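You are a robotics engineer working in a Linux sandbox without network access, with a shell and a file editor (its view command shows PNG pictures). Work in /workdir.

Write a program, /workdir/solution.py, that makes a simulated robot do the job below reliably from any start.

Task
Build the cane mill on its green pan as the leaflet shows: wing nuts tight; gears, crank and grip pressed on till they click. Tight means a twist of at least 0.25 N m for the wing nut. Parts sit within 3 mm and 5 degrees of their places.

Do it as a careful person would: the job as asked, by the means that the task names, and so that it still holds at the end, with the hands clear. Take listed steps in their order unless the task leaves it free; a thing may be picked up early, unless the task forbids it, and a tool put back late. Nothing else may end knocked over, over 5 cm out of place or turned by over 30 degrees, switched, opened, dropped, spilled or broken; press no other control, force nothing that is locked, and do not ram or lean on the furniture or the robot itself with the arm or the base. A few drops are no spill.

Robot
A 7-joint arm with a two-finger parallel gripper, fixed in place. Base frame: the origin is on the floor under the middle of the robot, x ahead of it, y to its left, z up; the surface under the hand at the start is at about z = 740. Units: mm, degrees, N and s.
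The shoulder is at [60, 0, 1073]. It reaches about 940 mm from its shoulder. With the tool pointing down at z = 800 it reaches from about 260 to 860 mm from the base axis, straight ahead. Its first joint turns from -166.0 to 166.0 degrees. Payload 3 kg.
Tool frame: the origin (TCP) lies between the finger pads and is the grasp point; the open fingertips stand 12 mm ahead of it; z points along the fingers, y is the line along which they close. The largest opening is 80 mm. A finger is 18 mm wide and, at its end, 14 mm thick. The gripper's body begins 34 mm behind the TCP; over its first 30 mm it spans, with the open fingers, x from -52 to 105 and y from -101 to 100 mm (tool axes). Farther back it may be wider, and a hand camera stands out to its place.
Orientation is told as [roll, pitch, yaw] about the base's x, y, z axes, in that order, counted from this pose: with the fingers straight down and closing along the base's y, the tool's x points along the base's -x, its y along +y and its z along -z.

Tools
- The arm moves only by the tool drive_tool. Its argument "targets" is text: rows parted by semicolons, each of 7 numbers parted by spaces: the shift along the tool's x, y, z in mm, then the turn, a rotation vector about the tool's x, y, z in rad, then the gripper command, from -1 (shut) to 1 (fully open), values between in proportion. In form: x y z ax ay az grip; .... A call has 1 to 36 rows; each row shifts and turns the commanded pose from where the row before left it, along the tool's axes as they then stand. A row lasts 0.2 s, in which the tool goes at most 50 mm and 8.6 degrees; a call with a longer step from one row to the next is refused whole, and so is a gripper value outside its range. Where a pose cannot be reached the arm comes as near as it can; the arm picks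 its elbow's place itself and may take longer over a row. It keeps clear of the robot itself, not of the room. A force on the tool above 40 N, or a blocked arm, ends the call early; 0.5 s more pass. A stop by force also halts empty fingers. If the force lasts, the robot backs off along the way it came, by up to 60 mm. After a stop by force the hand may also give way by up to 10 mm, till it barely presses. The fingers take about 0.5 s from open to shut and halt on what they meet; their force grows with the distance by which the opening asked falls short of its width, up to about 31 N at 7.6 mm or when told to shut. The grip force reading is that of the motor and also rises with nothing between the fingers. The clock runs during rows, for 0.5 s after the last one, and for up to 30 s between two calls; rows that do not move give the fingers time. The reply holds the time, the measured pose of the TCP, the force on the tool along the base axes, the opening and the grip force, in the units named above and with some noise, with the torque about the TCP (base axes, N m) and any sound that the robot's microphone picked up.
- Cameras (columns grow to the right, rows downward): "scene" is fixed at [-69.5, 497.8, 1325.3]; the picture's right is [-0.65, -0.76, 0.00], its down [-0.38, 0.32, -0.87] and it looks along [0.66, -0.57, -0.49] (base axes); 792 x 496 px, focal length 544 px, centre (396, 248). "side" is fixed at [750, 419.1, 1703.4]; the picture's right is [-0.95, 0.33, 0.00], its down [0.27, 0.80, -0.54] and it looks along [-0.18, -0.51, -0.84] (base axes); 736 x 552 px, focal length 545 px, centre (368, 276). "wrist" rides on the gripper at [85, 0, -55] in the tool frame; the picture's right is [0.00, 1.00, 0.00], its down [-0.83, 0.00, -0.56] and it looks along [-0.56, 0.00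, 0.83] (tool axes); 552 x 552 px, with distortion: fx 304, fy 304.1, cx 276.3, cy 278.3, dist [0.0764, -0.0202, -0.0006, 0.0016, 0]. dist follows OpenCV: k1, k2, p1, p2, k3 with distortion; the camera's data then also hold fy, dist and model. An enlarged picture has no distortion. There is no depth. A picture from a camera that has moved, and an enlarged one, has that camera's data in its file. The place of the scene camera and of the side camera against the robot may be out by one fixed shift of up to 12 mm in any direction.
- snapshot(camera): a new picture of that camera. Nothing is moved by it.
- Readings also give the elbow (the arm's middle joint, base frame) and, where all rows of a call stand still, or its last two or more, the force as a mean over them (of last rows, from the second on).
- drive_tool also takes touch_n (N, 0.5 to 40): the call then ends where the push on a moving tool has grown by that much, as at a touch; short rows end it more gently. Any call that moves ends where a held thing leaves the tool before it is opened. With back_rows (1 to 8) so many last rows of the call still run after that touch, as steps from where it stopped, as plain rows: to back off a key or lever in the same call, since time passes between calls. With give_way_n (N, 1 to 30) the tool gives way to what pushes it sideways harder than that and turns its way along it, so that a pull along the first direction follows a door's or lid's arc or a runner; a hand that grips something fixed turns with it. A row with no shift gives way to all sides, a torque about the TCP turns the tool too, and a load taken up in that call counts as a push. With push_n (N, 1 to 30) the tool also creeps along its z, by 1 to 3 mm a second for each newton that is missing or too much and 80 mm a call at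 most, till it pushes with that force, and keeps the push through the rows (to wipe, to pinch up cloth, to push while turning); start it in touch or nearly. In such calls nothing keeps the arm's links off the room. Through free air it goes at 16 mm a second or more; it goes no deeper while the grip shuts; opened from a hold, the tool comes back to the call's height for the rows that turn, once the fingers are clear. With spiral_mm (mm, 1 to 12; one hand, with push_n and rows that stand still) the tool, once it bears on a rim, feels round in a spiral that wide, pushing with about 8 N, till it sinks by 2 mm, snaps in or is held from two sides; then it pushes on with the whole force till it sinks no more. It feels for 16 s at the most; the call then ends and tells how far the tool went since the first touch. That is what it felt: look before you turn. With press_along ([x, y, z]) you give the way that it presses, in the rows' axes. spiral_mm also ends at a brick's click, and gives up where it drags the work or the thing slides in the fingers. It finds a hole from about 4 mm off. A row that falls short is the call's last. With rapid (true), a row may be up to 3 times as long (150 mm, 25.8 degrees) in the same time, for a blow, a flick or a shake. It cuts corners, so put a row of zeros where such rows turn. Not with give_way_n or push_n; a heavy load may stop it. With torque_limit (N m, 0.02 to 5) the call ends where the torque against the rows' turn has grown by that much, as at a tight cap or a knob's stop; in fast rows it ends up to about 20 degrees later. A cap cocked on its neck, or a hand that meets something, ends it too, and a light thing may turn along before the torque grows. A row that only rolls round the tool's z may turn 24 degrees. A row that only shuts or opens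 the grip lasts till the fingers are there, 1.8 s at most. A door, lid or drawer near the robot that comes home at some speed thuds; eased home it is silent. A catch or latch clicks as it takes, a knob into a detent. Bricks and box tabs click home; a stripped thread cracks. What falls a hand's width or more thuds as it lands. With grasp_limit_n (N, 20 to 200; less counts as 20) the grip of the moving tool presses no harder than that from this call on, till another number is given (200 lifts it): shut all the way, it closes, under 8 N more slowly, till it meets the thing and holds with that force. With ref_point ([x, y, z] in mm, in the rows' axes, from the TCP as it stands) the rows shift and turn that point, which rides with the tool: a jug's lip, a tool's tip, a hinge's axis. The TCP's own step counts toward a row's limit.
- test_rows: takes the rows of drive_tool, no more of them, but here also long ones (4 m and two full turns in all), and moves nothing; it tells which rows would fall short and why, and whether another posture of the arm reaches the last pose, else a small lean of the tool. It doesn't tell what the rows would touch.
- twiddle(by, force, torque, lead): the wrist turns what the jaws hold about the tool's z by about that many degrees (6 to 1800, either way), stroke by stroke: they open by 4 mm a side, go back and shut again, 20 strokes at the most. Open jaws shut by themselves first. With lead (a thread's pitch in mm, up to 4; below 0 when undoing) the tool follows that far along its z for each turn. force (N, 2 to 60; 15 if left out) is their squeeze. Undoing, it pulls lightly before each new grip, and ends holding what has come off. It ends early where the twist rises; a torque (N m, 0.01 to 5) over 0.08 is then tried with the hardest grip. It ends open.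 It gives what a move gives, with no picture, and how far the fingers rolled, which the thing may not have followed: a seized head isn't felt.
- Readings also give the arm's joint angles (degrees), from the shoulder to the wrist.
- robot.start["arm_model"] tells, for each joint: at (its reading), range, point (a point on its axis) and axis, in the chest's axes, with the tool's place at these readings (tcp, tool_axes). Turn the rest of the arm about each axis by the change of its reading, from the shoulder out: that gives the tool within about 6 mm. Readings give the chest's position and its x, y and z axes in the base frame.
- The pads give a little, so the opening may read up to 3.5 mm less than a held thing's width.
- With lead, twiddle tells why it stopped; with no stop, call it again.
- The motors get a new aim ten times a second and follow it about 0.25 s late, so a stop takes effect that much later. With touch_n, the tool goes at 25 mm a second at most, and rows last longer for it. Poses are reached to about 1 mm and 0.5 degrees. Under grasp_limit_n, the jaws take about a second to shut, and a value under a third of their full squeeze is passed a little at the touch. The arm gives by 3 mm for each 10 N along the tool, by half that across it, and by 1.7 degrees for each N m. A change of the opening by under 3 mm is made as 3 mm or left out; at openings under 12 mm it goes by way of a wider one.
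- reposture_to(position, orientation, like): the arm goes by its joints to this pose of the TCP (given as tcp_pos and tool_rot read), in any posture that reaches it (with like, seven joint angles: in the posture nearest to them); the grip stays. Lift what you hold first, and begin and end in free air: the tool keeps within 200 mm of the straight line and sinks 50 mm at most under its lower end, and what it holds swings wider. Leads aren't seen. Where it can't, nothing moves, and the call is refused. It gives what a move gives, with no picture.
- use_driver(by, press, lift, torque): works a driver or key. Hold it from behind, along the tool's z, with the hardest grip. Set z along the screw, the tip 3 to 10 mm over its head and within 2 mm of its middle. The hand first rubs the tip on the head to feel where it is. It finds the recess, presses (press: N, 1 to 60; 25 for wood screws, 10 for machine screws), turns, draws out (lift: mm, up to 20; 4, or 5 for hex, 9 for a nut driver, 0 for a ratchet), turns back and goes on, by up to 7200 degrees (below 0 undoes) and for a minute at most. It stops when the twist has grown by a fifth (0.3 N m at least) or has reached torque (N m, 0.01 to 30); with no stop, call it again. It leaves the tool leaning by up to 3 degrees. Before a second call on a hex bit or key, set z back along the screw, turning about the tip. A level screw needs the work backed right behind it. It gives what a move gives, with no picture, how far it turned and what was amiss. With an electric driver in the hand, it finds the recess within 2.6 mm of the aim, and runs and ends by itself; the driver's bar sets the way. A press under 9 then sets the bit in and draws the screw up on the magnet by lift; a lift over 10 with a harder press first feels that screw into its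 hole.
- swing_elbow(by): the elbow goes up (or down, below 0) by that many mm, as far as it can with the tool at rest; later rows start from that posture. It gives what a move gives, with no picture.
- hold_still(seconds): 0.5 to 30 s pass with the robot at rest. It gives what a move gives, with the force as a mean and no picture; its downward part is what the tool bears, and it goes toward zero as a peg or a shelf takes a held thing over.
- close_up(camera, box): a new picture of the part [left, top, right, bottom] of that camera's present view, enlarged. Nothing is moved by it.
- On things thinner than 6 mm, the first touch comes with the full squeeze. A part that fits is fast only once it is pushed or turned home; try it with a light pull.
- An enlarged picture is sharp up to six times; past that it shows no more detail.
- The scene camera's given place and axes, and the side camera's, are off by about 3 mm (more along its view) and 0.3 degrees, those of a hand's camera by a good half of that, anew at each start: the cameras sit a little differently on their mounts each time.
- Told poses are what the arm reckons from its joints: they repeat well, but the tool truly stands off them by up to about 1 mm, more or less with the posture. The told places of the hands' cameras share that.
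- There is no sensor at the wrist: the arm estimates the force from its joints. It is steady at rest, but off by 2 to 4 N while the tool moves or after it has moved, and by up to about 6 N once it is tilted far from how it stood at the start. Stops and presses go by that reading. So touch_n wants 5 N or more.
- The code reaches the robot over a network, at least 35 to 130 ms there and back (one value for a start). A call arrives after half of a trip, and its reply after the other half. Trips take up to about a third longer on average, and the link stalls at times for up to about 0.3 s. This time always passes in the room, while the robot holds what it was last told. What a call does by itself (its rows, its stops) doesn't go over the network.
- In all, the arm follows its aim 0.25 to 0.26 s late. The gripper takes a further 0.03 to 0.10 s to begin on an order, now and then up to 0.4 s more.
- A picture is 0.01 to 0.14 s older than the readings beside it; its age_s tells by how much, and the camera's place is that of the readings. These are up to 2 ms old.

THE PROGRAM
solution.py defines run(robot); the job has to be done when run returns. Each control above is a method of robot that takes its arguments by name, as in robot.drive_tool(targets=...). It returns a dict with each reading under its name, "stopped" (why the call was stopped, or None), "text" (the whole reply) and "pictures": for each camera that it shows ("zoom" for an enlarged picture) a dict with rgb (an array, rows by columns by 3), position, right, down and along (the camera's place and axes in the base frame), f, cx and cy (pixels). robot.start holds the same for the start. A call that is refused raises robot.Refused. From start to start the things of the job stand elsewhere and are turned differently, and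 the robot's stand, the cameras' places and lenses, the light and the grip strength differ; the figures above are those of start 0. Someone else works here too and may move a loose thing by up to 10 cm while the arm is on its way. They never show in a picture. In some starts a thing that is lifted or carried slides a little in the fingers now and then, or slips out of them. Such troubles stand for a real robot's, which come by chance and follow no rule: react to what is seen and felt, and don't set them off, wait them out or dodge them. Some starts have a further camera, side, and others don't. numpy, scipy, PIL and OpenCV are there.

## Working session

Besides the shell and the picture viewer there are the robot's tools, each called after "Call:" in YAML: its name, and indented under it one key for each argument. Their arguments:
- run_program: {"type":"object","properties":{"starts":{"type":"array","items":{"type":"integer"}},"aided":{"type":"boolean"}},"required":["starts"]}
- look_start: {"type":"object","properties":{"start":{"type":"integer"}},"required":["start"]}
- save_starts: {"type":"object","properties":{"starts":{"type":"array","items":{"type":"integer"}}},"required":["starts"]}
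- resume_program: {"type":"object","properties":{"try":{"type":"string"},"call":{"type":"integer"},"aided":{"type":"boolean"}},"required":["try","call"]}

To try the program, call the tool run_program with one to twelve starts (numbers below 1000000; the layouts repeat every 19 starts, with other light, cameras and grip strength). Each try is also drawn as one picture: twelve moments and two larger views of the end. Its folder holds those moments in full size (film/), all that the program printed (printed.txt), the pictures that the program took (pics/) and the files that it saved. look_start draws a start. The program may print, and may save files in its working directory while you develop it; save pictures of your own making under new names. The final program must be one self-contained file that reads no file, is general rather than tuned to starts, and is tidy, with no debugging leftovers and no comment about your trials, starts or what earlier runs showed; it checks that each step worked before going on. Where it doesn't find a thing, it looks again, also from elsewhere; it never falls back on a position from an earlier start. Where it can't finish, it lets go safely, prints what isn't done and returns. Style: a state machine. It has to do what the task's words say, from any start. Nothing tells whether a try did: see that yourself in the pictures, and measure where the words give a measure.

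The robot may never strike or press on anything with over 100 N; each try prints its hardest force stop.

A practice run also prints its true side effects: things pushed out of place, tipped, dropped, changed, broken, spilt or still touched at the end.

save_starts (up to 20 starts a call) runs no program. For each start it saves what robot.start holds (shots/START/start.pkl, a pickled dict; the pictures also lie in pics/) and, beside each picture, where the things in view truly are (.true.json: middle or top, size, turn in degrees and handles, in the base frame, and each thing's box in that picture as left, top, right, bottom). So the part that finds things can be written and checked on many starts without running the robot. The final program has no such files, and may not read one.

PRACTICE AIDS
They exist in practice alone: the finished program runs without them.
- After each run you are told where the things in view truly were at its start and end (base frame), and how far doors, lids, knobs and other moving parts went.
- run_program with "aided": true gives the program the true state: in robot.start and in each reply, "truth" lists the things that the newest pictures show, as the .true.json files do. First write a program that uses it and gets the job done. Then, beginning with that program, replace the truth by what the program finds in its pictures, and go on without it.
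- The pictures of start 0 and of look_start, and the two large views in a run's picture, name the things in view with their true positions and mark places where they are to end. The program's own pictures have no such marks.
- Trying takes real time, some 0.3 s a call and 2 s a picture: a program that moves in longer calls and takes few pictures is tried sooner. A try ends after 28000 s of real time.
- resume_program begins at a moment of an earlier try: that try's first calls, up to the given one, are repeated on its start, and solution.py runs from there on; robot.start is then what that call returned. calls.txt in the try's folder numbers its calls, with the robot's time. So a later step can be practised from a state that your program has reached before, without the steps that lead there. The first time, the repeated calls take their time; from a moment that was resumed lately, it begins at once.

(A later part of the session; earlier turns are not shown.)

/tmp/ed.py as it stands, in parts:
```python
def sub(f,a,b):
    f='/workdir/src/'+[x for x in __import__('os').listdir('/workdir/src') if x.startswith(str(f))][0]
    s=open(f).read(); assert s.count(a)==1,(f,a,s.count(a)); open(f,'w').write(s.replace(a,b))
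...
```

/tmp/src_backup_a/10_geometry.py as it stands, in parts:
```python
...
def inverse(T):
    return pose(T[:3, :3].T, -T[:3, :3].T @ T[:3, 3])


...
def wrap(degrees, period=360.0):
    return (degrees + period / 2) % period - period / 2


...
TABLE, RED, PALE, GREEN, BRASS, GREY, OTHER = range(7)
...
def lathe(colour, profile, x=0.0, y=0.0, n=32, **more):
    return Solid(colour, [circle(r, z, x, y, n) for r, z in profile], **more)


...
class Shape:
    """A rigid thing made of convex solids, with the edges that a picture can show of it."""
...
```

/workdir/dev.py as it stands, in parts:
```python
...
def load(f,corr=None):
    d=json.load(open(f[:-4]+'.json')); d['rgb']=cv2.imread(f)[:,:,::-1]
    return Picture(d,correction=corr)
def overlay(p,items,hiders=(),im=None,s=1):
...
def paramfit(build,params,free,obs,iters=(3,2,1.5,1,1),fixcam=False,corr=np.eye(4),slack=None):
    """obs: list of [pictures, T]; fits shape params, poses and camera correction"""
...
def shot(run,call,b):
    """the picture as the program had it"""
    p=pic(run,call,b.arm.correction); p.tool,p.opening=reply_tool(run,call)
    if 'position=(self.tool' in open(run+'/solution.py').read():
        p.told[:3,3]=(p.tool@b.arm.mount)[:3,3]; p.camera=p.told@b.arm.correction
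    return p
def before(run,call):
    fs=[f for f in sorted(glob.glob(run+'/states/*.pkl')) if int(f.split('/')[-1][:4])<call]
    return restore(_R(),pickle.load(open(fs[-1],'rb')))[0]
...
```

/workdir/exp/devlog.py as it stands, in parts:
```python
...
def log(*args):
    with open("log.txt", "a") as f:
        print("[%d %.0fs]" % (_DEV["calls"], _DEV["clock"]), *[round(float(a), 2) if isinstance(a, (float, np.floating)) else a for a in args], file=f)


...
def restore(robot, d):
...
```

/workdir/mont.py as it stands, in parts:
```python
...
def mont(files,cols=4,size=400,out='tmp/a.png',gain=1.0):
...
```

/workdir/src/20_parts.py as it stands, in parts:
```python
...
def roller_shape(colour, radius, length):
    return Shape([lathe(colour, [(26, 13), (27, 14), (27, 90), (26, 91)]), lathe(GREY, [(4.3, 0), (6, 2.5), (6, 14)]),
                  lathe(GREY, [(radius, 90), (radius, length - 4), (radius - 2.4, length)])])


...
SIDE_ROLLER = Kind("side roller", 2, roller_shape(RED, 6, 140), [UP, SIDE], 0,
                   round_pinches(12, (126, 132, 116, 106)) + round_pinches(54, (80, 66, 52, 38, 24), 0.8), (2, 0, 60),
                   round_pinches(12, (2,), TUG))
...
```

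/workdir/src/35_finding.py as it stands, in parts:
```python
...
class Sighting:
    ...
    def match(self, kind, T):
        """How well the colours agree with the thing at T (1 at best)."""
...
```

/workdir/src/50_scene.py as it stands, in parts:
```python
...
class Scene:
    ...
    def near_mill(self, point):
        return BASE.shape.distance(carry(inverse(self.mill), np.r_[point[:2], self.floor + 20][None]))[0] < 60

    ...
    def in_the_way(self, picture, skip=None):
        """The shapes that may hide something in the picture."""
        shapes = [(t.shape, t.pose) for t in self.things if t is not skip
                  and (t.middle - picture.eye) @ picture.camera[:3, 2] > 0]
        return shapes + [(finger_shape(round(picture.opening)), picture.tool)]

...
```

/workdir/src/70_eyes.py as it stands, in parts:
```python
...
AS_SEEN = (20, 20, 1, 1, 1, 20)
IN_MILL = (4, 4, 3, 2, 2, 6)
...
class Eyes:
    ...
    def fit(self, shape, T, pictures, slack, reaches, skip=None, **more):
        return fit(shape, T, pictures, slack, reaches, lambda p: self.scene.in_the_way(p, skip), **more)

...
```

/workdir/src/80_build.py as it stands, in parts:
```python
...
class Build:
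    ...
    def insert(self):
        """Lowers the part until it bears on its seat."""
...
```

```bash
cd /workdir; cat src/80_build.py; cat exp/devlog.py exp/full.py
```

```text
# ---------------------------------------------------------------- the job

MOST_TRIES = 18
ERRAND_TRIES = 6
MOST_STROKES = 24
MOST_SEARCHES = 3
MOST_FAULTS = 5
GIVE = 0.3
PITCH = 1.5
TIGHT = 0.7


class Build:
    """The job as a state machine: each state is a method that returns the next one."""

    def __init__(self, robot):
        self.arm, self.scene = Arm(robot), Scene()
        self.planner = Planner(self.arm, self.scene)
        self.eyes = Eyes(self.arm, self.scene, self.planner)
        self.steps, self.avoid = leaflet_steps(), []
        self.step = self.errand = self.thing = self.move = self.place = self.in_mill = None
        self.misses, self.stalls, self.fast, self.jolted = 0, 0, False, False

    def run(self, state=None):
        state, faults = state or self.find_mill, 0
        while state:
            log("STATE", state.__name__, self.step.kind.name if self.step else "")
            checkpoint(self, state)
            try:
                state = state()
            except (self.arm.robot.Refused, ArithmeticError, LookupError, ValueError, cv2.error) as fault:
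                log("  FAULT", __import__("traceback").format_exc())
                print(f"Trouble in {state.__name__}: {fault}")
                faults += 1
                state = self.take_stock if faults < MOST_FAULTS else self.give_up if faults == MOST_FAULTS else None

    @property
    def to_do(self):
        return [step for step in self.steps if not step.thing]

    def holds(self):
        return self.arm.opening > 2.5 and "left the tool" not in (self.arm.stopped or "")

    def holding(self, place):
        """The tool pose that brings the held part to a place."""
        return place @ inverse(self.scene.in_hand)

    def offset(self, thing, step):
        """How far the thing is beside and above its seat, and how much it leans."""
        T = inverse(self.scene.mill @ step.seat) @ thing.pose
        T = max((T @ flip for flip in thing.kind.flips), key=lambda T: T[2, 2])
        return np.linalg.norm(T[:2, 3]), T[2, 3], angle(T[:3, 2], Z)

    def let_go(self):
        """Opens the fingers as far as there is room, and backs the hand away."""
        arm, thing = self.arm, self.thing
        arm.grip(self.planner.opening(arm.tool, arm.posture, arm.opening + 1, thing))
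        self.scene.held = None
        arm.line(arm.aim @ shift(0, 0, -BACK_OFF), 80)

    # ---- getting to know the table

    def find_mill(self):
        for azimuth in (0, -44, 44, -88, 88, -22, 22, -66, 66):
            if self.eyes.station(azimuth, 380, 470, 12):
                self.eyes.scan([BASE])
            if self.scene.of(BASE):
                return self.survey
        return self.give_up

    def survey(self):
        eyes, ahead = self.eyes, heading(self.scene.mill[:, 1])
        for azimuth in (0, -20, 20):
            if eyes.station(ahead + azimuth, 380, 450, -15) and eyes.find_leaflet(ahead):
                break
        eyes.search(KINDS)
        log("missing", [k.name for k in self.scene.missing()])
        if not any(eyes.calibrate() > FOUND for _ in range(2)):
            return self.give_up
        log("calibrated", unscrew(self.arm.correction) * (1, 1, 1, 573, 573, 573), self.scene.mill[:3, 3])
        return self.begin_step

    def begin_step(self):
        """Takes up the next step, unless a later step's part has to be moved before the mill shuts it in."""
        if not self.to_do:
            return self.finish
        self.step, self.errand, self.avoid = self.to_do[0], None, []
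        for thing, step in self.planner.shut_in(self.to_do).items():
            if step.kind is not self.step.kind and step.tries < ERRAND_TRIES:
                self.step, self.errand = step, thing
                return self.choose
        return self.locate_seat

    def locate_seat(self):
        """Looks at the shaft, and at the gear to mesh with, if the step's part has such."""
        step, scene = self.step, self.scene
        if step.kind is STEEL_GEAR:
            brass = scene.of(BRASS_GEAR)[0]
            self.eyes.inspect(brass, IN_MILL)
            twist = wrap(heading((inverse(scene.mill) @ brass.pose)[:, 0]), 360 / TEETH)
            step.seat[:3, :3] = turn(Z, -twist / 2)[:3, :3]
        if step.shaft:
            carrier, tip = step.shaft[0].thing, step.shaft[1]
            self.eyes.inspect(carrier, IN_MILL)
            log("  shaft", carry(inverse(scene.mill) @ carrier.pose, tip)[:2] - step.seat[:2, 3])
            step.seat[:2, 3] = carry(inverse(scene.mill) @ carrier.pose, tip)[:2]
        return self.choose

    def search(self):
        """Finds the things that were lost from sight; the step's part may have fallen into its place."""
        scene, step = self.scene, self.step
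        seat = scene.mill @ step.seat
        if any(kind is step.kind and np.linalg.norm((spot - seat[:3, 3])[:2]) < 60 for kind, spot in scene.lost):
            thing = Thing(step.kind, raised(seat, step.stop))
            if self.eyes.inspect(thing, IN_MILL):
                scene.things.append(thing)
        self.eyes.search([step.kind] + [kind for kind, _ in scene.lost])
        log("missing", [k.name for k in self.scene.missing()])
        step.searches += not scene.loose(step.kind)
        if step.searches == MOST_SEARCHES:
            step.tries = MOST_TRIES
        return self.review if self.jolted else self.begin_step if self.errand else self.choose

    def review(self):
        """After a fall or a knock, makes sure that the parts which only stand in the mill are still there."""
        self.jolted = False
        covered = any(thing.fitted for thing in self.scene.of(BRIDGE))
        for step in self.steps:
            if step.thing and (step.kind is STRAINER or not covered):
                if not self.eyes.inspect(step.thing, IN_MILL):
                    self.scene.forget(step.thing)
                    step.thing = None
        return self.begin_step

    # ---- taking a part

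    def choose(self):
        """Picks a part for the step, sees how it lies now, and plans how to take it."""
        step, scene = self.step, self.scene
        step.tries += 1
        if step.tries > (ERRAND_TRIES if self.errand else MOST_TRIES):
            return self.begin_step if self.errand else self.give_up
        if scene.lost or not scene.loose(step.kind):
            return self.search
        things = sorted(scene.loose(step.kind), key=lambda t: abs(np.linalg.norm(t.middle[:2]) - 480))
        for self.thing in [self.errand] if self.errand else things:
            if not self.eyes.inspect(self.thing):
                scene.forget(self.thing)
                return self.search
            self.eyes.scan()
            if scene.lost:
                return self.search
            if self.avoid or not self.thing.clear:
                self.eyes.scrutinise(self.thing)
            self.move, self.in_mill = ((self.planner.detour(self.thing, step, self.avoid), False) if self.errand
                                       else self.planner.transfer(self.thing, step, self.avoid))
            if self.move:
                log("  move", self.move.cost, self.in_mill, "grasp at", self.move.grasp[:3, 3], "w", self.move.width, "tilt", tilts((self.thing.pose @ self.move.grasp)[None]), "at", self.thing.middle)
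                return self.approach
        return self.improvise

    def improvise(self):
        """The part cannot be taken squarely: plans a rough move for it, or else moves its nearest neighbour."""
        thing = self.thing
        self.move, self.in_mill = self.planner.rescue(thing, self.avoid), False
        if self.move:
            log("  rescue", "grasp at", self.move.grasp[:3, 3], "span", self.move.span, "tilt", tilts((thing.pose @ self.move.grasp)[None]), "drag", None if self.move.drag is None else self.move.drag[:3, 3])
            return self.approach
        others = [(step, other) for step in self.to_do for other in self.scene.loose(step.kind)
                  if other is not thing and step.tries < ERRAND_TRIES]
        gaps = [thing.shape.distance(carry(inverse(thing.pose), other.marks)).min() + 30 * step.tries for step, other in others]
        if min(gaps, default=np.inf) < 160:
            (self.step, self.errand), self.avoid = others[np.argmin(gaps)], []
            return self.choose
        self.avoid = []
        return self.begin_step

    def approach(self):
        """Brings the open hand before the part and makes sure that it still lies there."""
        arm, thing, move = self.arm, self.thing, self.move
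        planned = thing.pose
        take = planned @ move.grasp
        if not self.planner.travel(take @ shift(0, 0, -STAND_OFF), move.posture):
            self.avoid.append(move.grasp)
            return self.choose
        arm.grip(self.planner.opening(take, move.posture, move.span, thing))
        if not self.eyes.confirm(thing):
            self.avoid.append(move.grasp)
            return self.choose
        if not thing.kind.fold:
            thing.pose = thing.pose @ turn(Z, heading((inverse(thing.pose) @ planned)[:, 0]))
        distance, degrees = gap(take, thing.pose @ move.grasp)
        return self.grasp if distance < 5 and degrees < 8 else self.choose

    def grasp(self):
        arm, thing, move = self.arm, self.thing, self.move
        take = thing.pose @ move.grasp
        arm.line(take @ shift(0, 0, -45), 100)
        for _ in range(2):
            if gap(arm.tool, take)[0] > 1.5:
                arm.line(take, 25, touch_n=9)
        log("  at grasp", arm.stopped, unscrew(inverse(take) @ arm.tool)[:3], arm.force)
        if gap(arm.tool, take)[0] < 3:
            arm.grip(0)
            log("  width", arm.opening, move.width, arm.reply["grip_force"], arm.force)
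            if move.width - 5.5 < arm.opening < move.span + 3:
                thing.pose = thing.pose @ move.slew
                self.scene.held, self.scene.in_hand = thing, inverse(arm.tool) @ thing.pose
                return self.lift if move.drag is None else self.drag
        self.avoid.append(move.grasp)
        arm.grip(self.planner.opening(arm.tool, arm.posture, move.span, thing))
        arm.line(arm.aim @ shift(0, 0, -STAND_OFF), 80)
        return self.choose

    def drag(self):
        arm = self.arm
        arm.line(self.move.drag @ raised(arm.aim, 1), 25, touch_n=15)
        log("  dragged", arm.stopped, arm.force)
        return self.leave

    def lift(self):
        arm, step = self.arm, self.step
        beside, above, _ = self.offset(self.thing, step)
        lifted = arm.line(raised(arm.aim, LIFT + (max(0, step.entry - above) if beside < 6 else 0)), 25, touch_n=18)
        if not self.holds():
            return self.recover
        if not lifted and arm.stopped:
            self.avoid.append(self.move.grasp)
            self.let_go()
            return self.choose
        self.eyes.check_held()
        self.misses = self.stalls = 0
        return self.carry

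    def recover(self):
        """The part has left the fingers: lets it come to rest, and marks where to look for it."""
        arm, scene, thing = self.arm, self.scene, self.thing
        thing.pose, scene.held = arm.tool @ scene.in_hand, None
        log("  LOST", arm.stopped, arm.opening, thing.middle)
        self.jolted = scene.near_mill(thing.middle)
        scene.forget(thing)
        arm.stay(10)
        arm.line(arm.aim @ shift(0, 0, -BACK_OFF), 80)
        return self.search

    # ---- bringing it to its place

    def carry(self):
        """Carries the part to above its seat or, if it cannot be fitted as it is held, to a free spot."""
        step = self.step
        found = self.in_mill and self.stalls < 2 and self.planner.destination(step, True)
        self.in_mill = bool(found)
        found = found or self.stalls < 4 and self.planner.destination(step, False)
        if not found:
            self.place = self.thing.pose
            return self.set_down
        self.place, posture = found
        above = raised(self.place, HOVER)
        if self.in_mill:
            above = pose(at=self.scene.mill[:3, 0] * step.aside + step.entry * Z) @ above
        arrived = self.planner.travel(self.holding(above), posture)
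        log("  carried", arrived, self.in_mill, "tilt", tilts(self.arm.tool[None]), self.arm.opening, self.arm.stopped)
        if not self.holds():
            return self.recover
        if not arrived:
            self.stalls += 1
            self.eyes.check_held()
            return self.carry
        return self.align if self.in_mill else self.set_down

    def set_down(self):
        """Lays the part on the table, to take it anew."""
        arm, scene, thing = self.arm, self.scene, self.thing
        self.eyes.check_held()
        clear = carry(self.place, thing.shape.corners)[:, 2].min() - scene.floor
        arm.line(self.holding(raised(self.place, 12 - min(clear, 0))), 60)
        arm.line(self.holding(raised(self.place, -clear - 3)), 15, touch_n=6)
        log("  set down", str(arm.stopped)[:18], carry(arm.tool @ scene.in_hand, thing.shape.corners)[:, 2].min() - scene.floor, arm.force)
        return self.leave

    def leave(self):
        """Lets go of the part on the table."""
        scene, thing = self.scene, self.thing
        if not self.holds():
            return self.recover
        thing.pose = raised(thing.kind.settled(self.arm.tool @ scene.in_hand), scene.floor)
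        self.let_go()
        self.step.detours += 1
        self.avoid = []
        return self.begin_step if self.errand else self.choose

    def align(self):
        """Measures the part in the fingers and sets it right over its seat."""
        arm, step = self.arm, self.step
        before = self.scene.in_hand
        self.eyes.check_held()
        if not self.holds():
            return self.recover
        distance, degrees = gap(self.holding(self.place), self.place @ inverse(before))
        if distance > 4 or degrees > 5:
            arm.line(self.holding(raised(self.place, step.entry + HOVER)), 60)
            return self.carry
        arm.sounds = ""
        arm.line(self.holding(raised(self.place, step.entry + HOVER - 4)), 40)
        arm.line(self.holding(raised(self.place, step.entry + 5)), 40)
        arm.stay()
        log("  hover", arm.force, unscrew(inverse(arm.aim) @ arm.tool)[:3])
        return self.insert

    def insert(self):
        """Lowers the part until it bears on its seat."""
        arm, step, thing = self.arm, self.step, self.thing
        thing.pose = arm.tool @ self.scene.in_hand
        goal = step.drop or step.stop - 5
        arm.line(raised(arm.aim, goal - self.offset(thing, step)[1]), 20, touch_n=10)
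        if not self.holds():
            return self.recover
        self.eyes.check_held()
        beside, above, lean = self.offset(thing, step)
        log("  inserted", str(arm.stopped)[:18], beside, above, lean, arm.force, arm.torque, arm.sounds.split())
        if above > step.stop + step.drop + 2.5:
            return self.free_part
        return self.press if step.shoulder and not arm.clicked else self.release

    def free_part(self):
        """The part has stopped short: tries again, feeling for the way in or turning a gear's teeth, then takes it anew."""
        arm, step = self.arm, self.step
        self.misses += 1
        above = self.offset(self.thing, step)[1]
        on_teeth = step.kind is STEEL_GEAR and above < 13
        if on_teeth:
            step.seat = step.seat @ turn(Z, 120 / TEETH)
        elif self.misses in (2, 4):
            arm.stay(8, push_n=10, spiral_mm=4, press_along=(-arm.aim[2, :3]).tolist())
            log("  spiral", arm.stopped)
            return self.insert if self.holds() else self.recover
        arm.line(raised(arm.aim, step.entry + HOVER - above), 40)
        if not self.holds():
            return self.recover
        self.in_mill = self.misses < 5
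        return self.align if self.in_mill and not on_teeth else self.carry

    def press(self):
        """Presses the part on, ever harder, until it clicks, and eases off."""
        arm = self.arm
        for force in (18, 23, 27, 30):
            if not arm.clicked:
                arm.stay(8, push_n=force, press_along=(-arm.aim[2, :3]).tolist())
                log("  pressed", force, str(arm.stopped)[:40], arm.clicked, arm.force, (arm.tool @ self.scene.in_hand)[2, 3] - self.place[2, 3])
        arm.line(raised(arm.aim, GIVE * max(0, arm.force[2])), 15)
        log("  eased", arm.force)
        return self.release

    def release(self):
        """Lets go of the part; by its grip the crank is first turned into line with the mill."""
        arm, step = self.arm, self.step
        if step.kind is GRIP and arm.clicked:
            back = pose(at=-step.seat[1, 3] * self.scene.mill[:3, 1])
            arm.line(back @ arm.aim, 10, touch_n=10)
            self.place, step.seat[1, 3] = back @ self.place, 0
        self.let_go()
        self.fast = bool(step.shoulder) and arm.clicked
        self.thing.pose = raised(self.place, 0 if self.fast else step.stop)
        self.misses = 0
        return self.check

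    def check(self):
        """Sees whether the part sits in its place, and whether it is still to be fastened."""
        step, thing = self.step, self.thing
        seen = step.kind is not STRAINER and self.eyes.confirm(thing, IN_MILL) or self.eyes.inspect(thing, IN_MILL)
        beside, above, lean = self.offset(thing, step)
        log("  check", seen, beside, above, lean, self.fast)
        if not self.fast:
            if not seen:
                self.scene.forget(thing)
                return self.search
            if beside > 3.5 or above > step.stop + 3.5 or lean > 5:
                return self.choose
            if step.kind is NUT or step.shoulder:
                self.misses += 1
                return self.choose if self.misses > 2 else self.tamp if step.shoulder else self.thread
        thing.fitted, step.thing, self.fast = True, thing, False
        return self.begin_step

    # ---- fastening it

    def reach_over(self, point, yaws, opening):
        """Takes the hand, pointing down, to above a point in the mill; gives its pose at the point, or None."""
        tools = np.array([tool_pose(point, yaw) for yaw in yaws])
        cost, postures = self.planner.rate(tools, np.full(len(tools), opening - 8), self.thing,
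                                           [lambda t: shift(0, 0, BACK_OFF) @ t])
        best = cost.argmin()
        if np.isfinite(cost[best]) and self.planner.travel(raised(tools[best], BACK_OFF + 10), postures[best]):
            self.arm.grip(opening)
            return tools[best]
        return None

    def tamp(self):
        """Pushes the part home with the fingertips."""
        arm, (opening, height) = self.arm, self.step.shoulder
        point = self.thing.pose[:3, 3] * (1, 1, 0) + (self.place[2, 3] + height + 12) * Z
        tool = self.reach_over(point, heading(self.scene.mill[:, 0]) + np.arange(0, 360, 30), opening)
        if tool is not None:
            arm.sounds = ""
            arm.line(raised(tool, 10), 80)
            arm.line(raised(tool, -13), 8, touch_n=36)
            self.fast = arm.clicked
            log("  tamped", arm.stopped, self.fast, arm.force, arm.tool[2, 3] - tool[2, 3])
            arm.line(raised(tool, BACK_OFF), 80)
        return self.check

    def thread(self):
        """Turns the nut down stroke by stroke, looking at it after each, until it is tight on the bridge."""
        arm, nut = self.arm, self.thing
        tool = self.reach_over(nut.pose[:3, 3] + 15 * Z, heading(nut.pose[:, 0]) + np.array([0, 180]), 58)
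        if tool is None:
            return self.give_up
        self.eyes.confirm(nut, IN_MILL)
        for _ in range(MOST_STROKES):
            back = wrap(heading(arm.tool[:, 0]) - heading(nut.pose[:, 0]), 180)
            wrist = math.degrees(arm.posture[6]) + back
            arm.roll(back - 180 * math.floor((wrist + 195) / 180) + 0.01, 23)
            arm.line(tool_pose(nut.pose[:3, 3] + 15 * Z, heading(-arm.tool[:, 0])), 50)
            arm.grip(0)
            before, stroke = arm.tool, min(300, 108 - math.degrees(arm.posture[6]))
            arm.roll(stroke, 12, PITCH * stroke / 360, torque_limit=TIGHT)
            tight = "torque" in (arm.stopped or "")
            turned = heading(arm.tool[:, 0]) - heading(before[:, 0])
            arm.grip(58)
            guess = about(nut.pose[:3, 3], turn(Z, turned)) @ raised(nut.pose, arm.tool[2, 3] - before[2, 3])
            nut.pose, edges = self.eyes.best_fit(nut, [guess @ turn(Z, slip) for slip in (0, 15, 30, 45, 70)],
                                                 arm.photo(carry(guess, nut.shape.corners)), (2, 2, 3, 1, 1, 20), (3, 1.5, 1))
            log("  stroke", stroke, tight, edges, self.offset(nut, self.step)[1])
            self.fast = tight and self.offset(nut, self.step)[1] < 2
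            if self.fast:
                break
        arm.line(raised(arm.aim, BACK_OFF), 100)
        return self.check

    # ---- ending

    def take_stock(self):
        """Goes on after a refused call or a failed reckoning."""
        if self.scene.held:
            self.stalls += 1
            return self.carry
        self.arm.line(raised(self.arm.aim, BACK_OFF), 40, touch_n=10)
        return self.begin_step if self.step else self.survey if self.scene.of(BASE) else self.find_mill

    def finish(self):
        self.eyes.station(heading(self.scene.mill[:, 1]), 380, 470, 12)
        self.arm.grip(OPEN)
        print("Not done: " + ", ".join(step.kind.name for step in self.to_do) if self.to_do else "Done.")

    def give_up(self):
        """Lays down what the hand holds, and ends."""
        arm = self.arm
        if self.scene.held:
            thing = self.scene.held
            thing.pose = arm.tool @ self.scene.in_hand
            arm.line(raised(arm.aim, self.scene.floor - thing.corners[:, 2].min()), 25, touch_n=6)
            self.let_go()
        if self.scene.of(BASE):
            return self.finish
        print("Not done: the mill's base was not found.")
        return None


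import pickle as _pickle, time as _time
np.set_printoptions(precision=1, suppress=True, linewidth=200)
_DEV = {"calls": 0, "clock": 0.0, "truth": None}


def log(*args):
    with open("log.txt", "a") as f:
        print("[%d %.0fs]" % (_DEV["calls"], _DEV["clock"]), *[round(float(a), 2) if isinstance(a, (float, np.floating)) else a for a in args], file=f)


class Counted:
    def __init__(self, robot):
        self._robot, self.start, self.Refused = robot, robot.start, robot.Refused

    def __getattr__(self, name):
        def call(**kw):
            _DEV["calls"] += 1
            try:
                r = getattr(self._robot, name)(**kw)
            except self.Refused as e:
                _DEV["calls"] -= 1
                log("REFUSED", name, str(e)[:200], np.round(kw.get("position", [])), np.round(kw.get("like", [])))
                raise
            _DEV["clock"] = r.get("clock", _DEV["clock"])
            _DEV["truth"] = r.get("truth", _DEV["truth"])
            if name == "close_up" and "truth" in r:
                with open("truth.pkl", "ab") as f:
                    _pickle.dump((_DEV["calls"], r["truth"]), f)
            with open("replies.txt", "a") as f:
                print("==", _DEV["calls"], name, {k: v for k, v in kw.items() if k != "targets"}, len(kw.get("targets", "").split(";")), "\n", r["text"], file=f)
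            return r
        return call


def checkpoint(b, state):
    import os
    os.makedirs("states", exist_ok=True)
    ix = {id(t): i for i, t in enumerate(b.scene.things)}
    skip = ("arm", "scene", "planner", "eyes", "steps", "thing", "move", "step", "errand")
    d = dict(state=state.__name__, things=[(t.kind.name, {k: v for k, v in vars(t).items() if k not in ("kind", "shape", "picture")}) for t in b.scene.things],
             scene={k: v for k, v in vars(b.scene).items() if k not in ("things", "held", "lost")}, held=ix.get(id(b.scene.held)),
             lost=[(k.name, p) for k, p in b.scene.lost], thing=ix.get(id(b.thing)), errand=ix.get(id(b.errand)), step=b.steps.index(b.step) if b.step else None,
             steps=[(ix.get(id(s.thing)), s.tries, s.detours, s.seat) for s in b.steps], move=tuple(b.move) if b.move else None,
             build={k: v for k, v in vars(b).items() if k not in skip}, tint=b.eyes.tint, calls=_DEV["calls"],
             arm={k: v for k, v in vars(b.arm).items() if k not in ("robot", "kinematics", "lens", "reply")},
             reply={k: v for k, v in b.arm.reply.items() if k != "pictures"},
             lens={**b.arm.lens, "rgb": np.zeros((b.arm.lens["rgb"].shape[0], 1, 3), np.uint8)}, kin=vars(b.arm.kinematics))
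    _pickle.dump(d, open("states/%04d_%s.pkl" % (_DEV["calls"], state.__name__), "wb"))
    if _DEV.get("stop") == state.__name__:
        raise _Stop


class _Stop(Exception):
    pass


def restore(robot, d):
    kinds = {k.name: k for k in KINDS + [LEAFLET]}
    arm = Arm.__new__(Arm); vars(arm).update(d["arm"]); arm.robot, arm.lens, arm.reply = robot, d["lens"], d["reply"]
    arm.kinematics = Kinematics.__new__(Kinematics); vars(arm.kinematics).update(d["kin"])
    real = globals()["Arm"]; globals()["Arm"] = lambda robot: arm
    b = Build(robot); globals()["Arm"] = real
    for name, v in d["things"]:
        t = Thing(kinds[name], v["pose"]); vars(t).update(v); b.scene.things.append(t)
    vars(b.scene).update(d["scene"]); vars(b).update(d["build"]); b.eyes.tint = d["tint"]
    thing = lambda i: None if i is None else b.scene.things[i]
    b.scene.held, b.thing, b.scene.lost = thing(d["held"]), thing(d["thing"]), [(kinds[k], p) for k, p in d.get("lost", [])]
    for s, v in zip(b.steps, d.get("steps", [])):
        s.thing, s.tries, s.detours, s.seat = thing(v[0]), *v[1:]
    b.errand = thing(d.get("errand"))
    b.step = b.steps[d["step"]] if d.get("step") is not None else next(iter(b.to_do), None)
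    m = d["move"]
    b.move = None if not m else Move(*m) if len(m) > 4 else Move(m[0], m[1], m[3], m[2], m[2])
    _DEV["calls"] = d["calls"]
    return b, getattr(b, d["state"], None)


def run(robot):
    Build(Counted(robot)).run()
```

```bash
cd /workdir; cat > /tmp/r1.py <<'EOF'
import sys; sys.path.insert(0,'/tmp'); from c import *
import re
# collect confirm pictures of rollers (loose)
obs={'side roller':[], 'drive roller':[]}
for run in sorted(glob.glob('runs/02[5-7]_start*')):
    for l in open(run+'/log.txt'):
        m=re.match(r'\[(\d+) \d+s\]\s+confirm (side roller|drive roller) ([\d.]+)',l)
        if not m: continue
        call=int(m[1])
        fs=[f for f in sorted(glob.glob(run+'/states/*.pkl')) if int(f.split('/')[-1][:4])>=call]
        if not fs: continue
        b=restore(_R() if '_R' in globals() else type('R',(),{'start':None,'Refused':Exception})(),pickle.load(open(fs[0],'rb')))[0]
        th=b.thing
        if th is None or th.kind.name!=m[2]: continue
        try: p=shot(run,call,b)
        except Exception as e: continue
        H=b.scene.in_the_way(p,th)
        T,e=fit(th.shape,th.pose,[p],AS_SEEN,(2.5,1.2),lambda p:H)
        obs[m[2]].append((run,call,T,e,abs(T[2,2])>.7,th.fitted or b.scene.near_mill(th.middle)))
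        print(run,call,m[2],m[3],round(e,2),'standing' if abs(T[2,2])>.7 else 'lying',b.scene.near_mill(th.middle))
pickle.dump(obs,open('tmp/rollers.pkl','wb'))
EOF
python3 /tmp/r1.py | awk '{print $3,$7,$8,$6}' | sort | awk '{k=$1" "$2" "$3; n[k]++; s[k]+=$4; if(!(k in m)||$4<m[k])m[k]=$4} END{for(k in n)print k,n[k],s[k]/n[k],m[k]}'
```

```text
side lying False 20 0.6375 0.49
side lying True 2 0.665 0.59
side standing True 30 0.776333 0.72
drive standing False 27 0.796296 0.71
side standing False 36 0.841944 0.73
drive standing True 14 0.731429 0.69
```

```bash
cd /workdir; cat > /tmp/r2.py <<'EOF'
import sys; sys.path.insert(0,'/tmp'); from c import *
obs=pickle.load(open('tmp/rollers.pkl','rb'))
L=[o for o in obs['side roller'] if not o[4]]
ims=[]
for run,call,T,e,_,_ in L[::4][:6]:
    b=before(run,call+1); p=shot(run,call,b)
    im=overlay(p,[(SIDE_ROLLER.shape,T)],s=2); cv2.putText(im,'%s %d %.2f'%(run[5:],call,e),(5,30),0,1,(0,0,255),2); ims.append(im)
mont(ims[:4],2,950)
EOF
python3 /tmp/r2.py; cat mont.py
```

```text
import cv2,sys,glob,numpy as np
def mont(files,cols=4,size=400,out='tmp/a.png',gain=1.0):
    ims=[]
    for f in files:
        im=cv2.imread(f) if isinstance(f,str) else f
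        h,w=im.shape[:2]; s=size/max(h,w)
        im=cv2.resize(im,(int(round(w*s)),int(round(h*s))),interpolation=cv2.INTER_AREA if s<1 else cv2.INTER_CUBIC)
        im=np.clip(im*gain,0,255).astype(np.uint8)
        if isinstance(f,str): cv2.putText(im,f.split('/')[-1][:-4],(4,16),0,.5,(0,0,255),1)
        ims.append(im)
    H=max(i.shape[0] for i in ims); W=max(i.shape[1] for i in ims)
    ims=[cv2.copyMakeBorder(i,0,H-i.shape[0],0,W-i.shape[1],0) for i in ims]
    while len(ims)%cols: ims.append(np.zeros_like(ims[0]))
    cv2.imwrite(out,np.vstack([np.hstack(ims[k:k+cols]) for k in range(0,len(ims),cols)]))
if __name__=='__main__':
    mont(sys.argv[3:],int(sys.argv[1]),int(sys.argv[2]))
```

View /workdir/tmp/a.png

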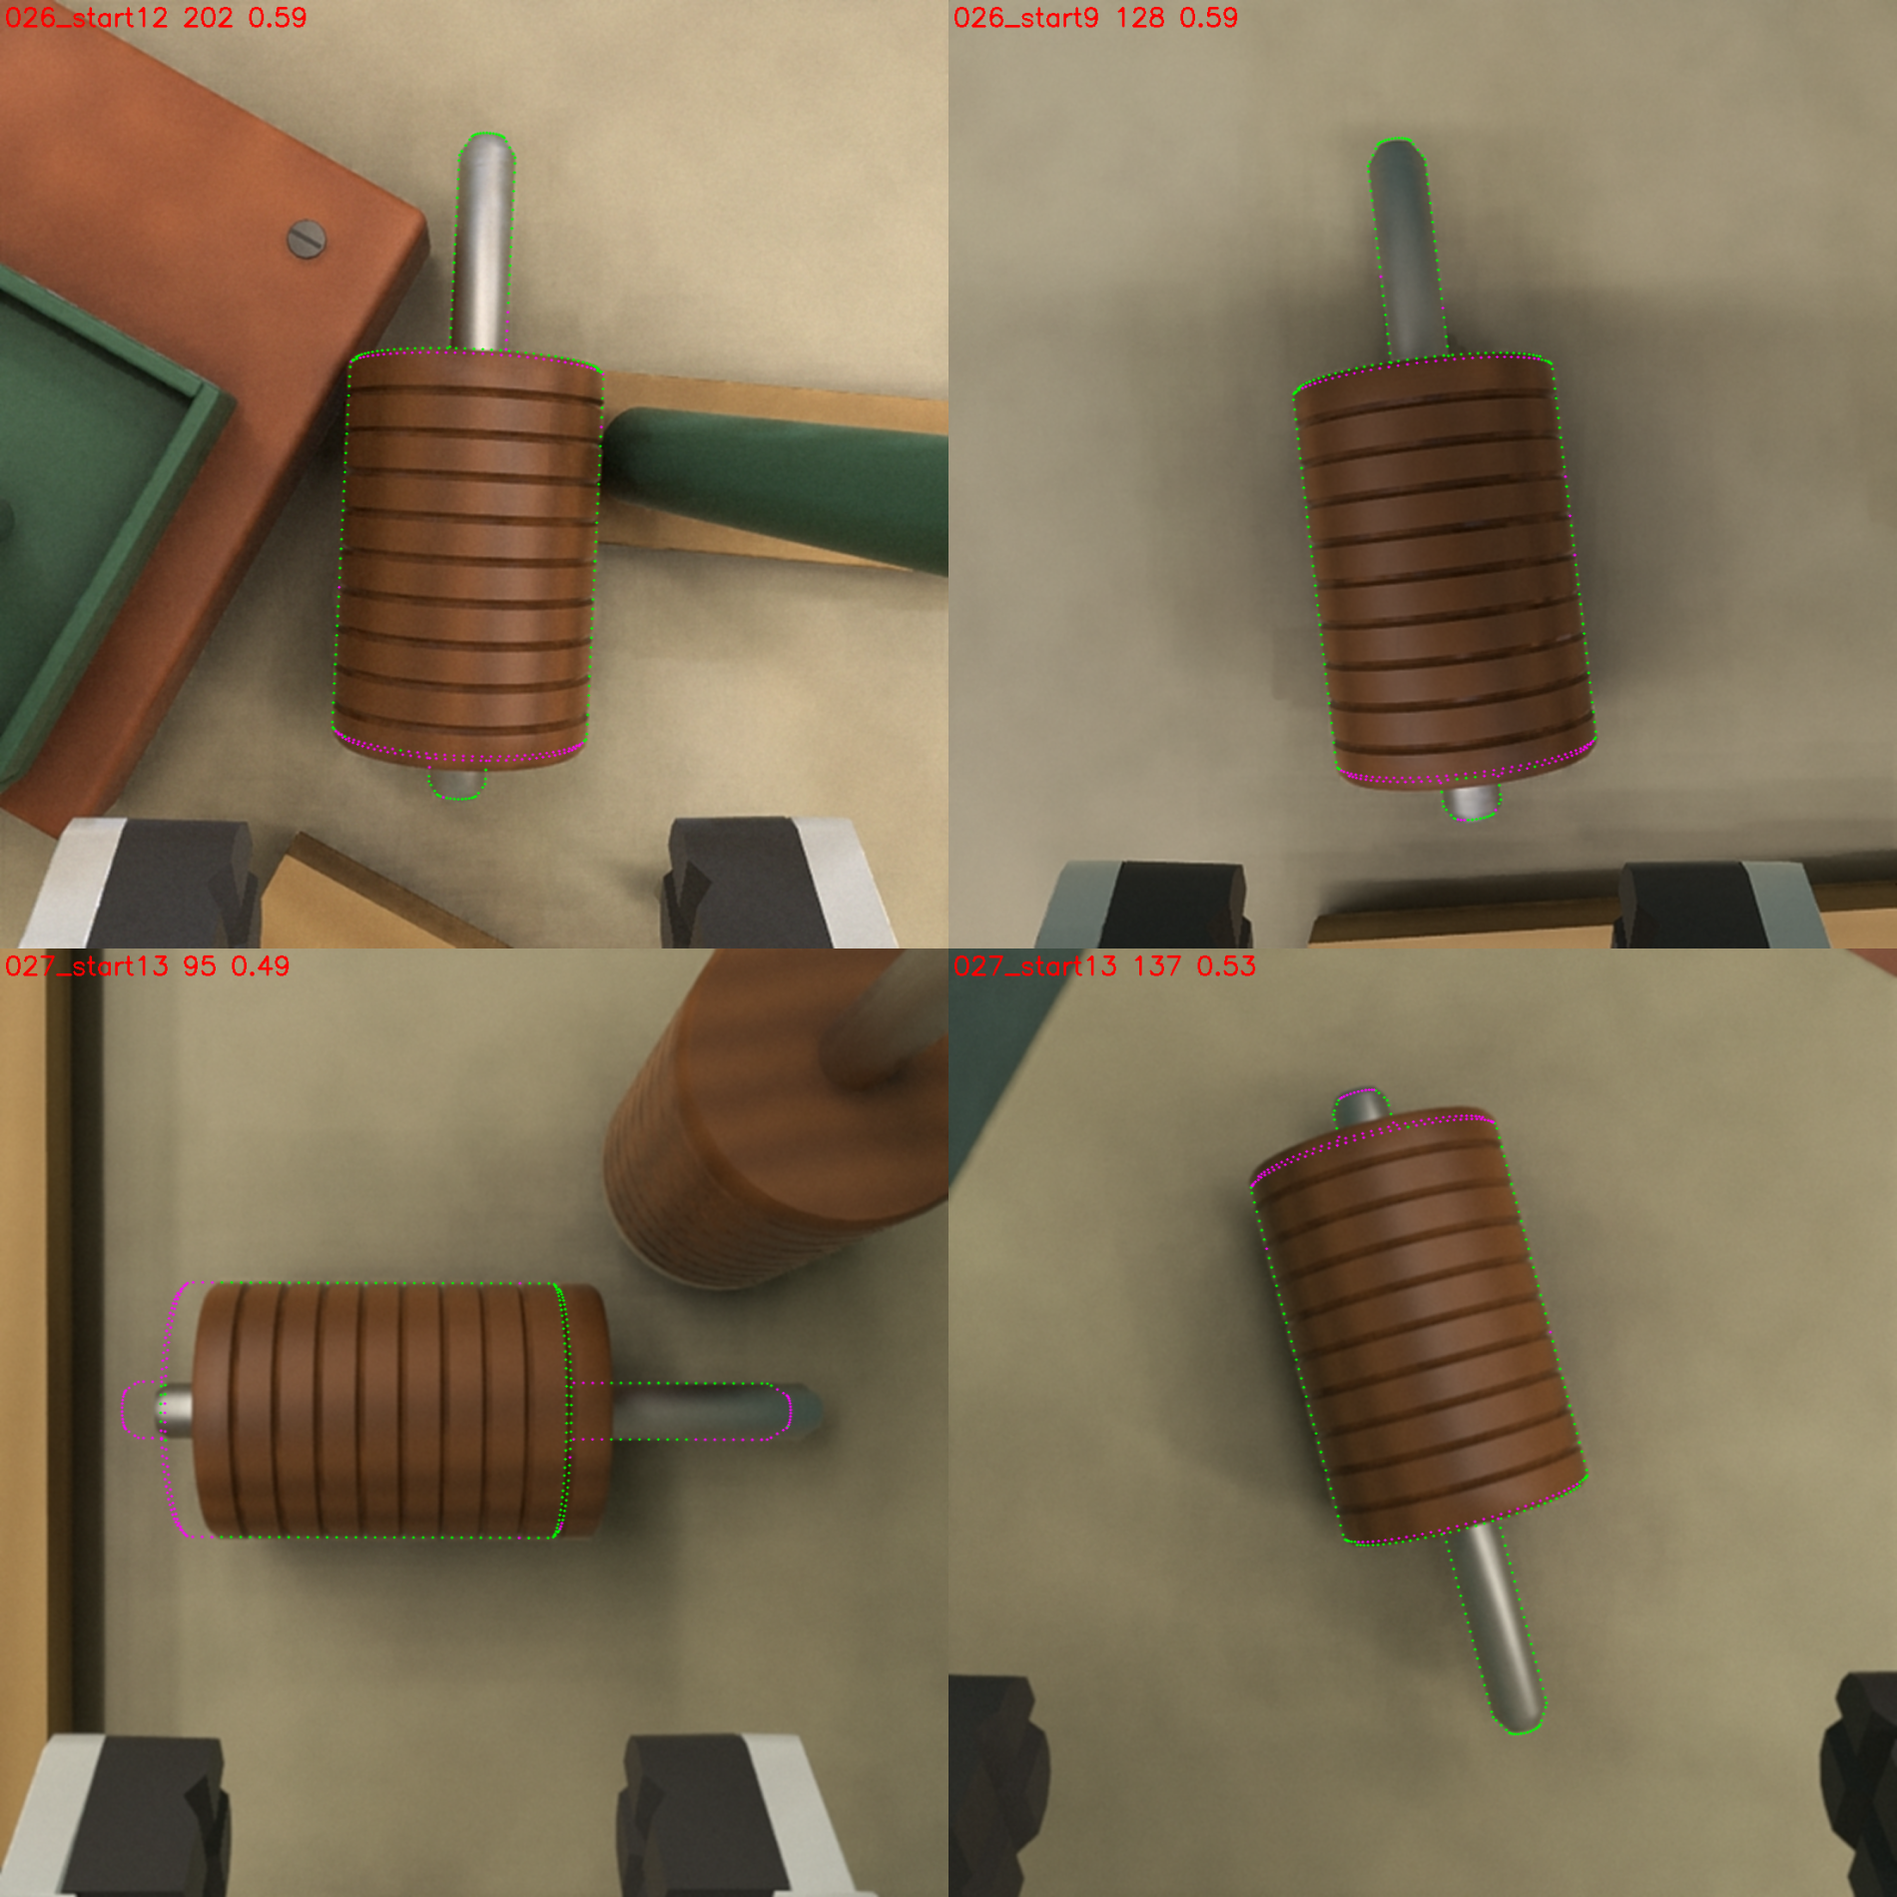

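```bash
cd /workdir; cat > /tmp/r3.py <<'EOF'
import sys; sys.path.insert(0,'/tmp'); from c import *
obs=pickle.load(open('tmp/rollers.pkl','rb'))
def build(z0,z1,c0,c1,r,s0,sr,L,colour=RED,radius=6):
    return Shape([lathe(colour, [(r-c0, z0), (r, z0+c1), (r, z1-c1), (r-c0, z1)]), lathe(GREY, [(sr, s0), (6, s0+2.5), (6, 14)]),
                  lathe(GREY, [(radius, 90), (radius, L - 4), (radius - 2.4, L)])])
O=[]
for run,call,T,e,st,near in obs['side roller']:
    if e<.52: continue
    b=before(run,call+1); p=shot(run,call,b); p.told=p.camera.copy()
    O.append([[p],T,st,near,b])
L=[o for o in O if not o[2]]
P=dict(z0=11.,z1=91.,c0=1.5,c1=1.5,r=27.,s0=0.,sr=4.3,L=140.)
par,ob,_=paramfit(build,P,['z0','z1','c0','r','s0','sr'],[o[:2] for o in L],iters=(2,1.5,1,1),fixcam=True,slack=(20,20,.5,1,1,20))
print(par)
def score(shape,O):
    out=[]
    for (p,),T,st,near,b in O:
        H=b.scene.in_the_way(p,b.thing)
        T2,e=fit(shape,T,[p],AS_SEEN if not near else IN_MILL,(2.5,1.2),lambda p:H); out.append((e,*(T2[:3,3]-T[:3,3])))
    out=np.array(out); return np.round([out[:,0].mean(),out[:,0].min(),*np.abs(out[:,1:]).mean(0),out[:,3].mean()],2)
def alt(profile):
    return Shape([lathe(RED, profile), lathe(GREY, [(4.3, 0), (6, 2.5), (6, 14)]),lathe(GREY, [(6, 90), (6, 136), (3.6, 140)])])
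for name,sh in (('old',SIDE_ROLLER.shape),('fit',build(**par)),('11 c1',alt([(26,11),(27,12),(27,90),(26,91)])),('11 c2',alt([(25,11),(27,13),(27,89),(25,91)])),
   ('round',alt([(25,11),(26.4,11.6),(27,13),(27,89),(26.4,90.4),(25,91)])),('single',alt([(27,11.5),(27,90.5)])),('single2',alt([(26.8,11.3),(26.8,90.7)]))):
    print(name,score(sh,L),score(sh,[o for o in O if o[2] and not o[3]]),score(sh,[o for o in O if o[2] and o[3]]))
EOF
python3 /tmp/r3.py
```

```text
{'z0': np.float64(12.269227700230186), 'z1': np.float64(92.02598366286284), 'c0': np.float64(0.9539066620499325), 'c1': 1.5, 'r': np.float64(26.91105533370799), 's0': np.float64(0.2702073683487741), 'sr': np.float64(4.533841783937433), 'L': 140.0}
old [0.65 0.54 0.04 0.05 0.22 0.13] [0.84 0.74 0.02 0.01 0.12 0.12] [0.78 0.71 0.03 0.04 0.12 0.12]
fit [0.86 0.79 0.58 0.29 0.4  0.07] [0.87 0.81 0.1  0.08 0.07 0.  ] [ 0.85  0.79  0.29  0.21  0.39 -0.35]
11 c1 [ 0.7   0.64  0.94  0.28  0.37 -0.2 ] [0.84 0.74 0.13 0.1  0.12 0.12] [0.78 0.72 0.39 0.35 0.16 0.02]
11 c2 [ 0.62  0.49  0.41  0.18  0.43 -0.06] [0.64 0.55 0.21 0.15 0.33 0.33] [0.69 0.64 0.25 0.15 1.11 1.09]
round [0.77 0.71 0.93 0.39 0.72 0.34] [0.81 0.75 0.46 0.32 0.16 0.12] [0.78 0.71 0.25 0.23 0.46 0.44]
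single [ 0.71  0.65  0.77  0.35  0.71 -0.16] [ 0.88  0.77  0.13  0.1   0.11 -0.05] [ 0.81  0.69  0.43  0.51  0.24 -0.21]
single2 [0.73 0.64 0.69 0.35 0.58 0.11] [0.86 0.76 0.23 0.13 0.52 0.52] [0.79 0.66 0.49 0.52 0.54 0.28]
```

```bash
cd /workdir; cat > /tmp/r4.py <<'EOF'
import sys; sys.path.insert(0,'/tmp'); from c import *
obs=pickle.load(open('tmp/rollers.pkl','rb'))
def score(shape,O):
    out=[]
    for (p,),T,st,near,b in O:
        H=b.scene.in_the_way(p,b.thing)
        T2,e=fit(shape,T,[p],AS_SEEN if not near else IN_MILL,(2.5,1.2),lambda p:H); out.append((e,*(T2[:3,3]-T[:3,3]),T2[2,3]-b.scene.floor))
    if not out: return None
    out=np.array(out); return np.round([out[:,0].mean(),out[:,0].min(),*np.abs(out[:,1:4]).mean(0),out[:,4].mean()],2)
for kn,col,rad,L in (('side roller',RED,6,140),('drive roller',PALE,8,165)):
    O=[]
    for run,call,T,e,st,near in obs[kn]:
        if e<.52: continue
        b=before(run,call+1); p=shot(run,call,b)
        O.append([[p],T,st,near,b])
    def alt(profile):
        return Shape([lathe(col, profile), lathe(GREY, [(4.4, 0), (6, 2.5), (6, 14)]),lathe(GREY, [(rad, 90), (rad, L-4), (rad-2.4, L)])])
    for name,sh in (('old',KIND[kn].shape),('a',alt([(26,12),(27,13.5),(27,90.5),(26,92)])),('b',alt([(26,12),(27,13),(27,91),(26,92)])),('c',alt([(25.5,12),(27,13.5),(27,90.5),(25.5,92)])),('d',alt([(26,12),(27,14),(27,90),(26,92)]))):
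        print(kn,name,score(sh,[o for o in O if not o[2]]),score(sh,[o for o in O if o[2] and not o[3]]),score(sh,[o for o in O if o[2] and o[3]]))
EOF
python3 /tmp/r4.py
```

```text
side roller old [ 0.65  0.54  0.04  0.05  0.22 27.32] [0.84 0.74 0.02 0.01 0.12 1.31] [ 0.78  0.71  0.03  0.04  0.12 37.8 ]
side roller a [ 0.86  0.79  0.69  0.31  0.41 26.92] [0.88 0.82 0.05 0.04 0.22 0.97] [ 0.86  0.79  0.32  0.25  0.59 37.1 ]
side roller b [ 0.76  0.71  0.71  0.31  0.46 26.86] [0.84 0.75 0.08 0.07 0.32 0.87] [ 0.8   0.74  0.46  0.56  0.71 36.98]
side roller c [ 0.72  0.61  0.53  0.27  0.51 27.4 ] [0.78 0.72 0.08 0.07 0.14 1.31] [ 0.78  0.74  0.34  0.37  0.5  37.83]
side roller d [ 0.86  0.79  0.67  0.31  0.39 26.95] [0.87 0.82 0.04 0.04 0.08 1.13] [ 0.85  0.79  0.26  0.19  0.41 37.29]
drive roller old None [0.8  0.71 0.02 0.03 0.21 1.49] [ 0.73  0.69  0.02  0.01  0.09 40.64]
drive roller a None [0.85 0.81 0.09 0.12 0.14 1.2 ] [ 0.84  0.79  0.28  0.11  0.63 39.92]
drive roller b None [0.83 0.75 0.12 0.15 0.23 1.07] [ 0.77  0.72  0.39  0.16  0.81 39.74]
drive roller c None [0.76 0.71 0.09 0.11 0.21 1.42] [ 0.76  0.73  0.28  0.1   0.28 40.28]
drive roller d None [0.84 0.8  0.06 0.06 0.12 1.31] [ 0.83  0.78  0.17  0.06  0.51 40.04]
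```

```bash
cd /workdir; python3 - <<'EOF'
import sys; sys.path.insert(0,'/tmp')
from ed import *
sub('20',"lathe(colour, [(26, 13), (27, 14), (27, 90), (26, 91)]), lathe(GREY, [(4.3, 0), (6, 2.5), (6, 14)]),\n                  lathe(GREY, [(radius, 90),","lathe(colour, [(26, 12), (27, 13.5), (27, 90.5), (26, 92)]),\n                  lathe(GREY, [(4.4, 0), (6, 2.5), (6, 14)]),\n                  lathe(GREY, [(radius, 90),")
EOF
cat /tmp/ed.py; grep -n -A4 "def roller_shape" src/20_parts.py
cat > /tmp/r5.py <<'EOF'
import sys; sys.path.insert(0,'/tmp'); from c import *
obs=pickle.load(open('tmp/rollers.pkl','rb'))
for kn in obs:
    out=[]
    for run,call,T,e,st,near in obs[kn]:
        if not(st and near): continue
        b=before(run,call+1); p=shot(run,call,b); H=b.scene.in_the_way(p,b.thing)
        T2,e=fit(KIND[kn].shape,T,[p],IN_MILL,(2.5,1.2),lambda p:H)
        q=(inverse(b.scene.mill)@T2)[:3,3]
        if q[2]>30: out.append([wrap(q[0],56),q[1],q[2],e])
    print(kn,np.mean(out,0),np.std(out,0))
EOF
python3 /tmp/r5.py
```

```text
def sub(f,a,b):
    f='/workdir/src/'+[x for x in __import__('os').listdir('/workdir/src') if x.startswith(str(f))][0]
    s=open(f).read(); assert s.count(a)==1,(f,a,s.count(a)); open(f,'w').write(s.replace(a,b))
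def between(f,a,b,new):
    f='/workdir/src/'+[x for x in __import__('os').listdir('/workdir/src') if x.startswith(str(f))][0]
    s=open(f).read(); assert s.count(a)==1,(f,a,s.count(a)); i=s.index(a); j=s.index(b,i+len(a)) if b else len(s)
    open(f,'w').write(s[:i]+new+s[j:])
40:def roller_shape(colour, radius, length):
41-    return Shape([lathe(colour, [(26, 12), (27, 13.5), (27, 90.5), (26, 92)]),
42-                  lathe(GREY, [(4.4, 0), (6, 2.5), (6, 14)]),
43-                  lathe(GREY, [(radius, 90), (radius, length - 4), (radius - 2.4, length)])])
44-
side roller [-0.22  0.03 42.67  0.86] [0.64 0.51 0.4  0.04]
drive roller [ 0.19 -0.13 42.93  0.84] [0.22 0.39 0.26 0.04]
```

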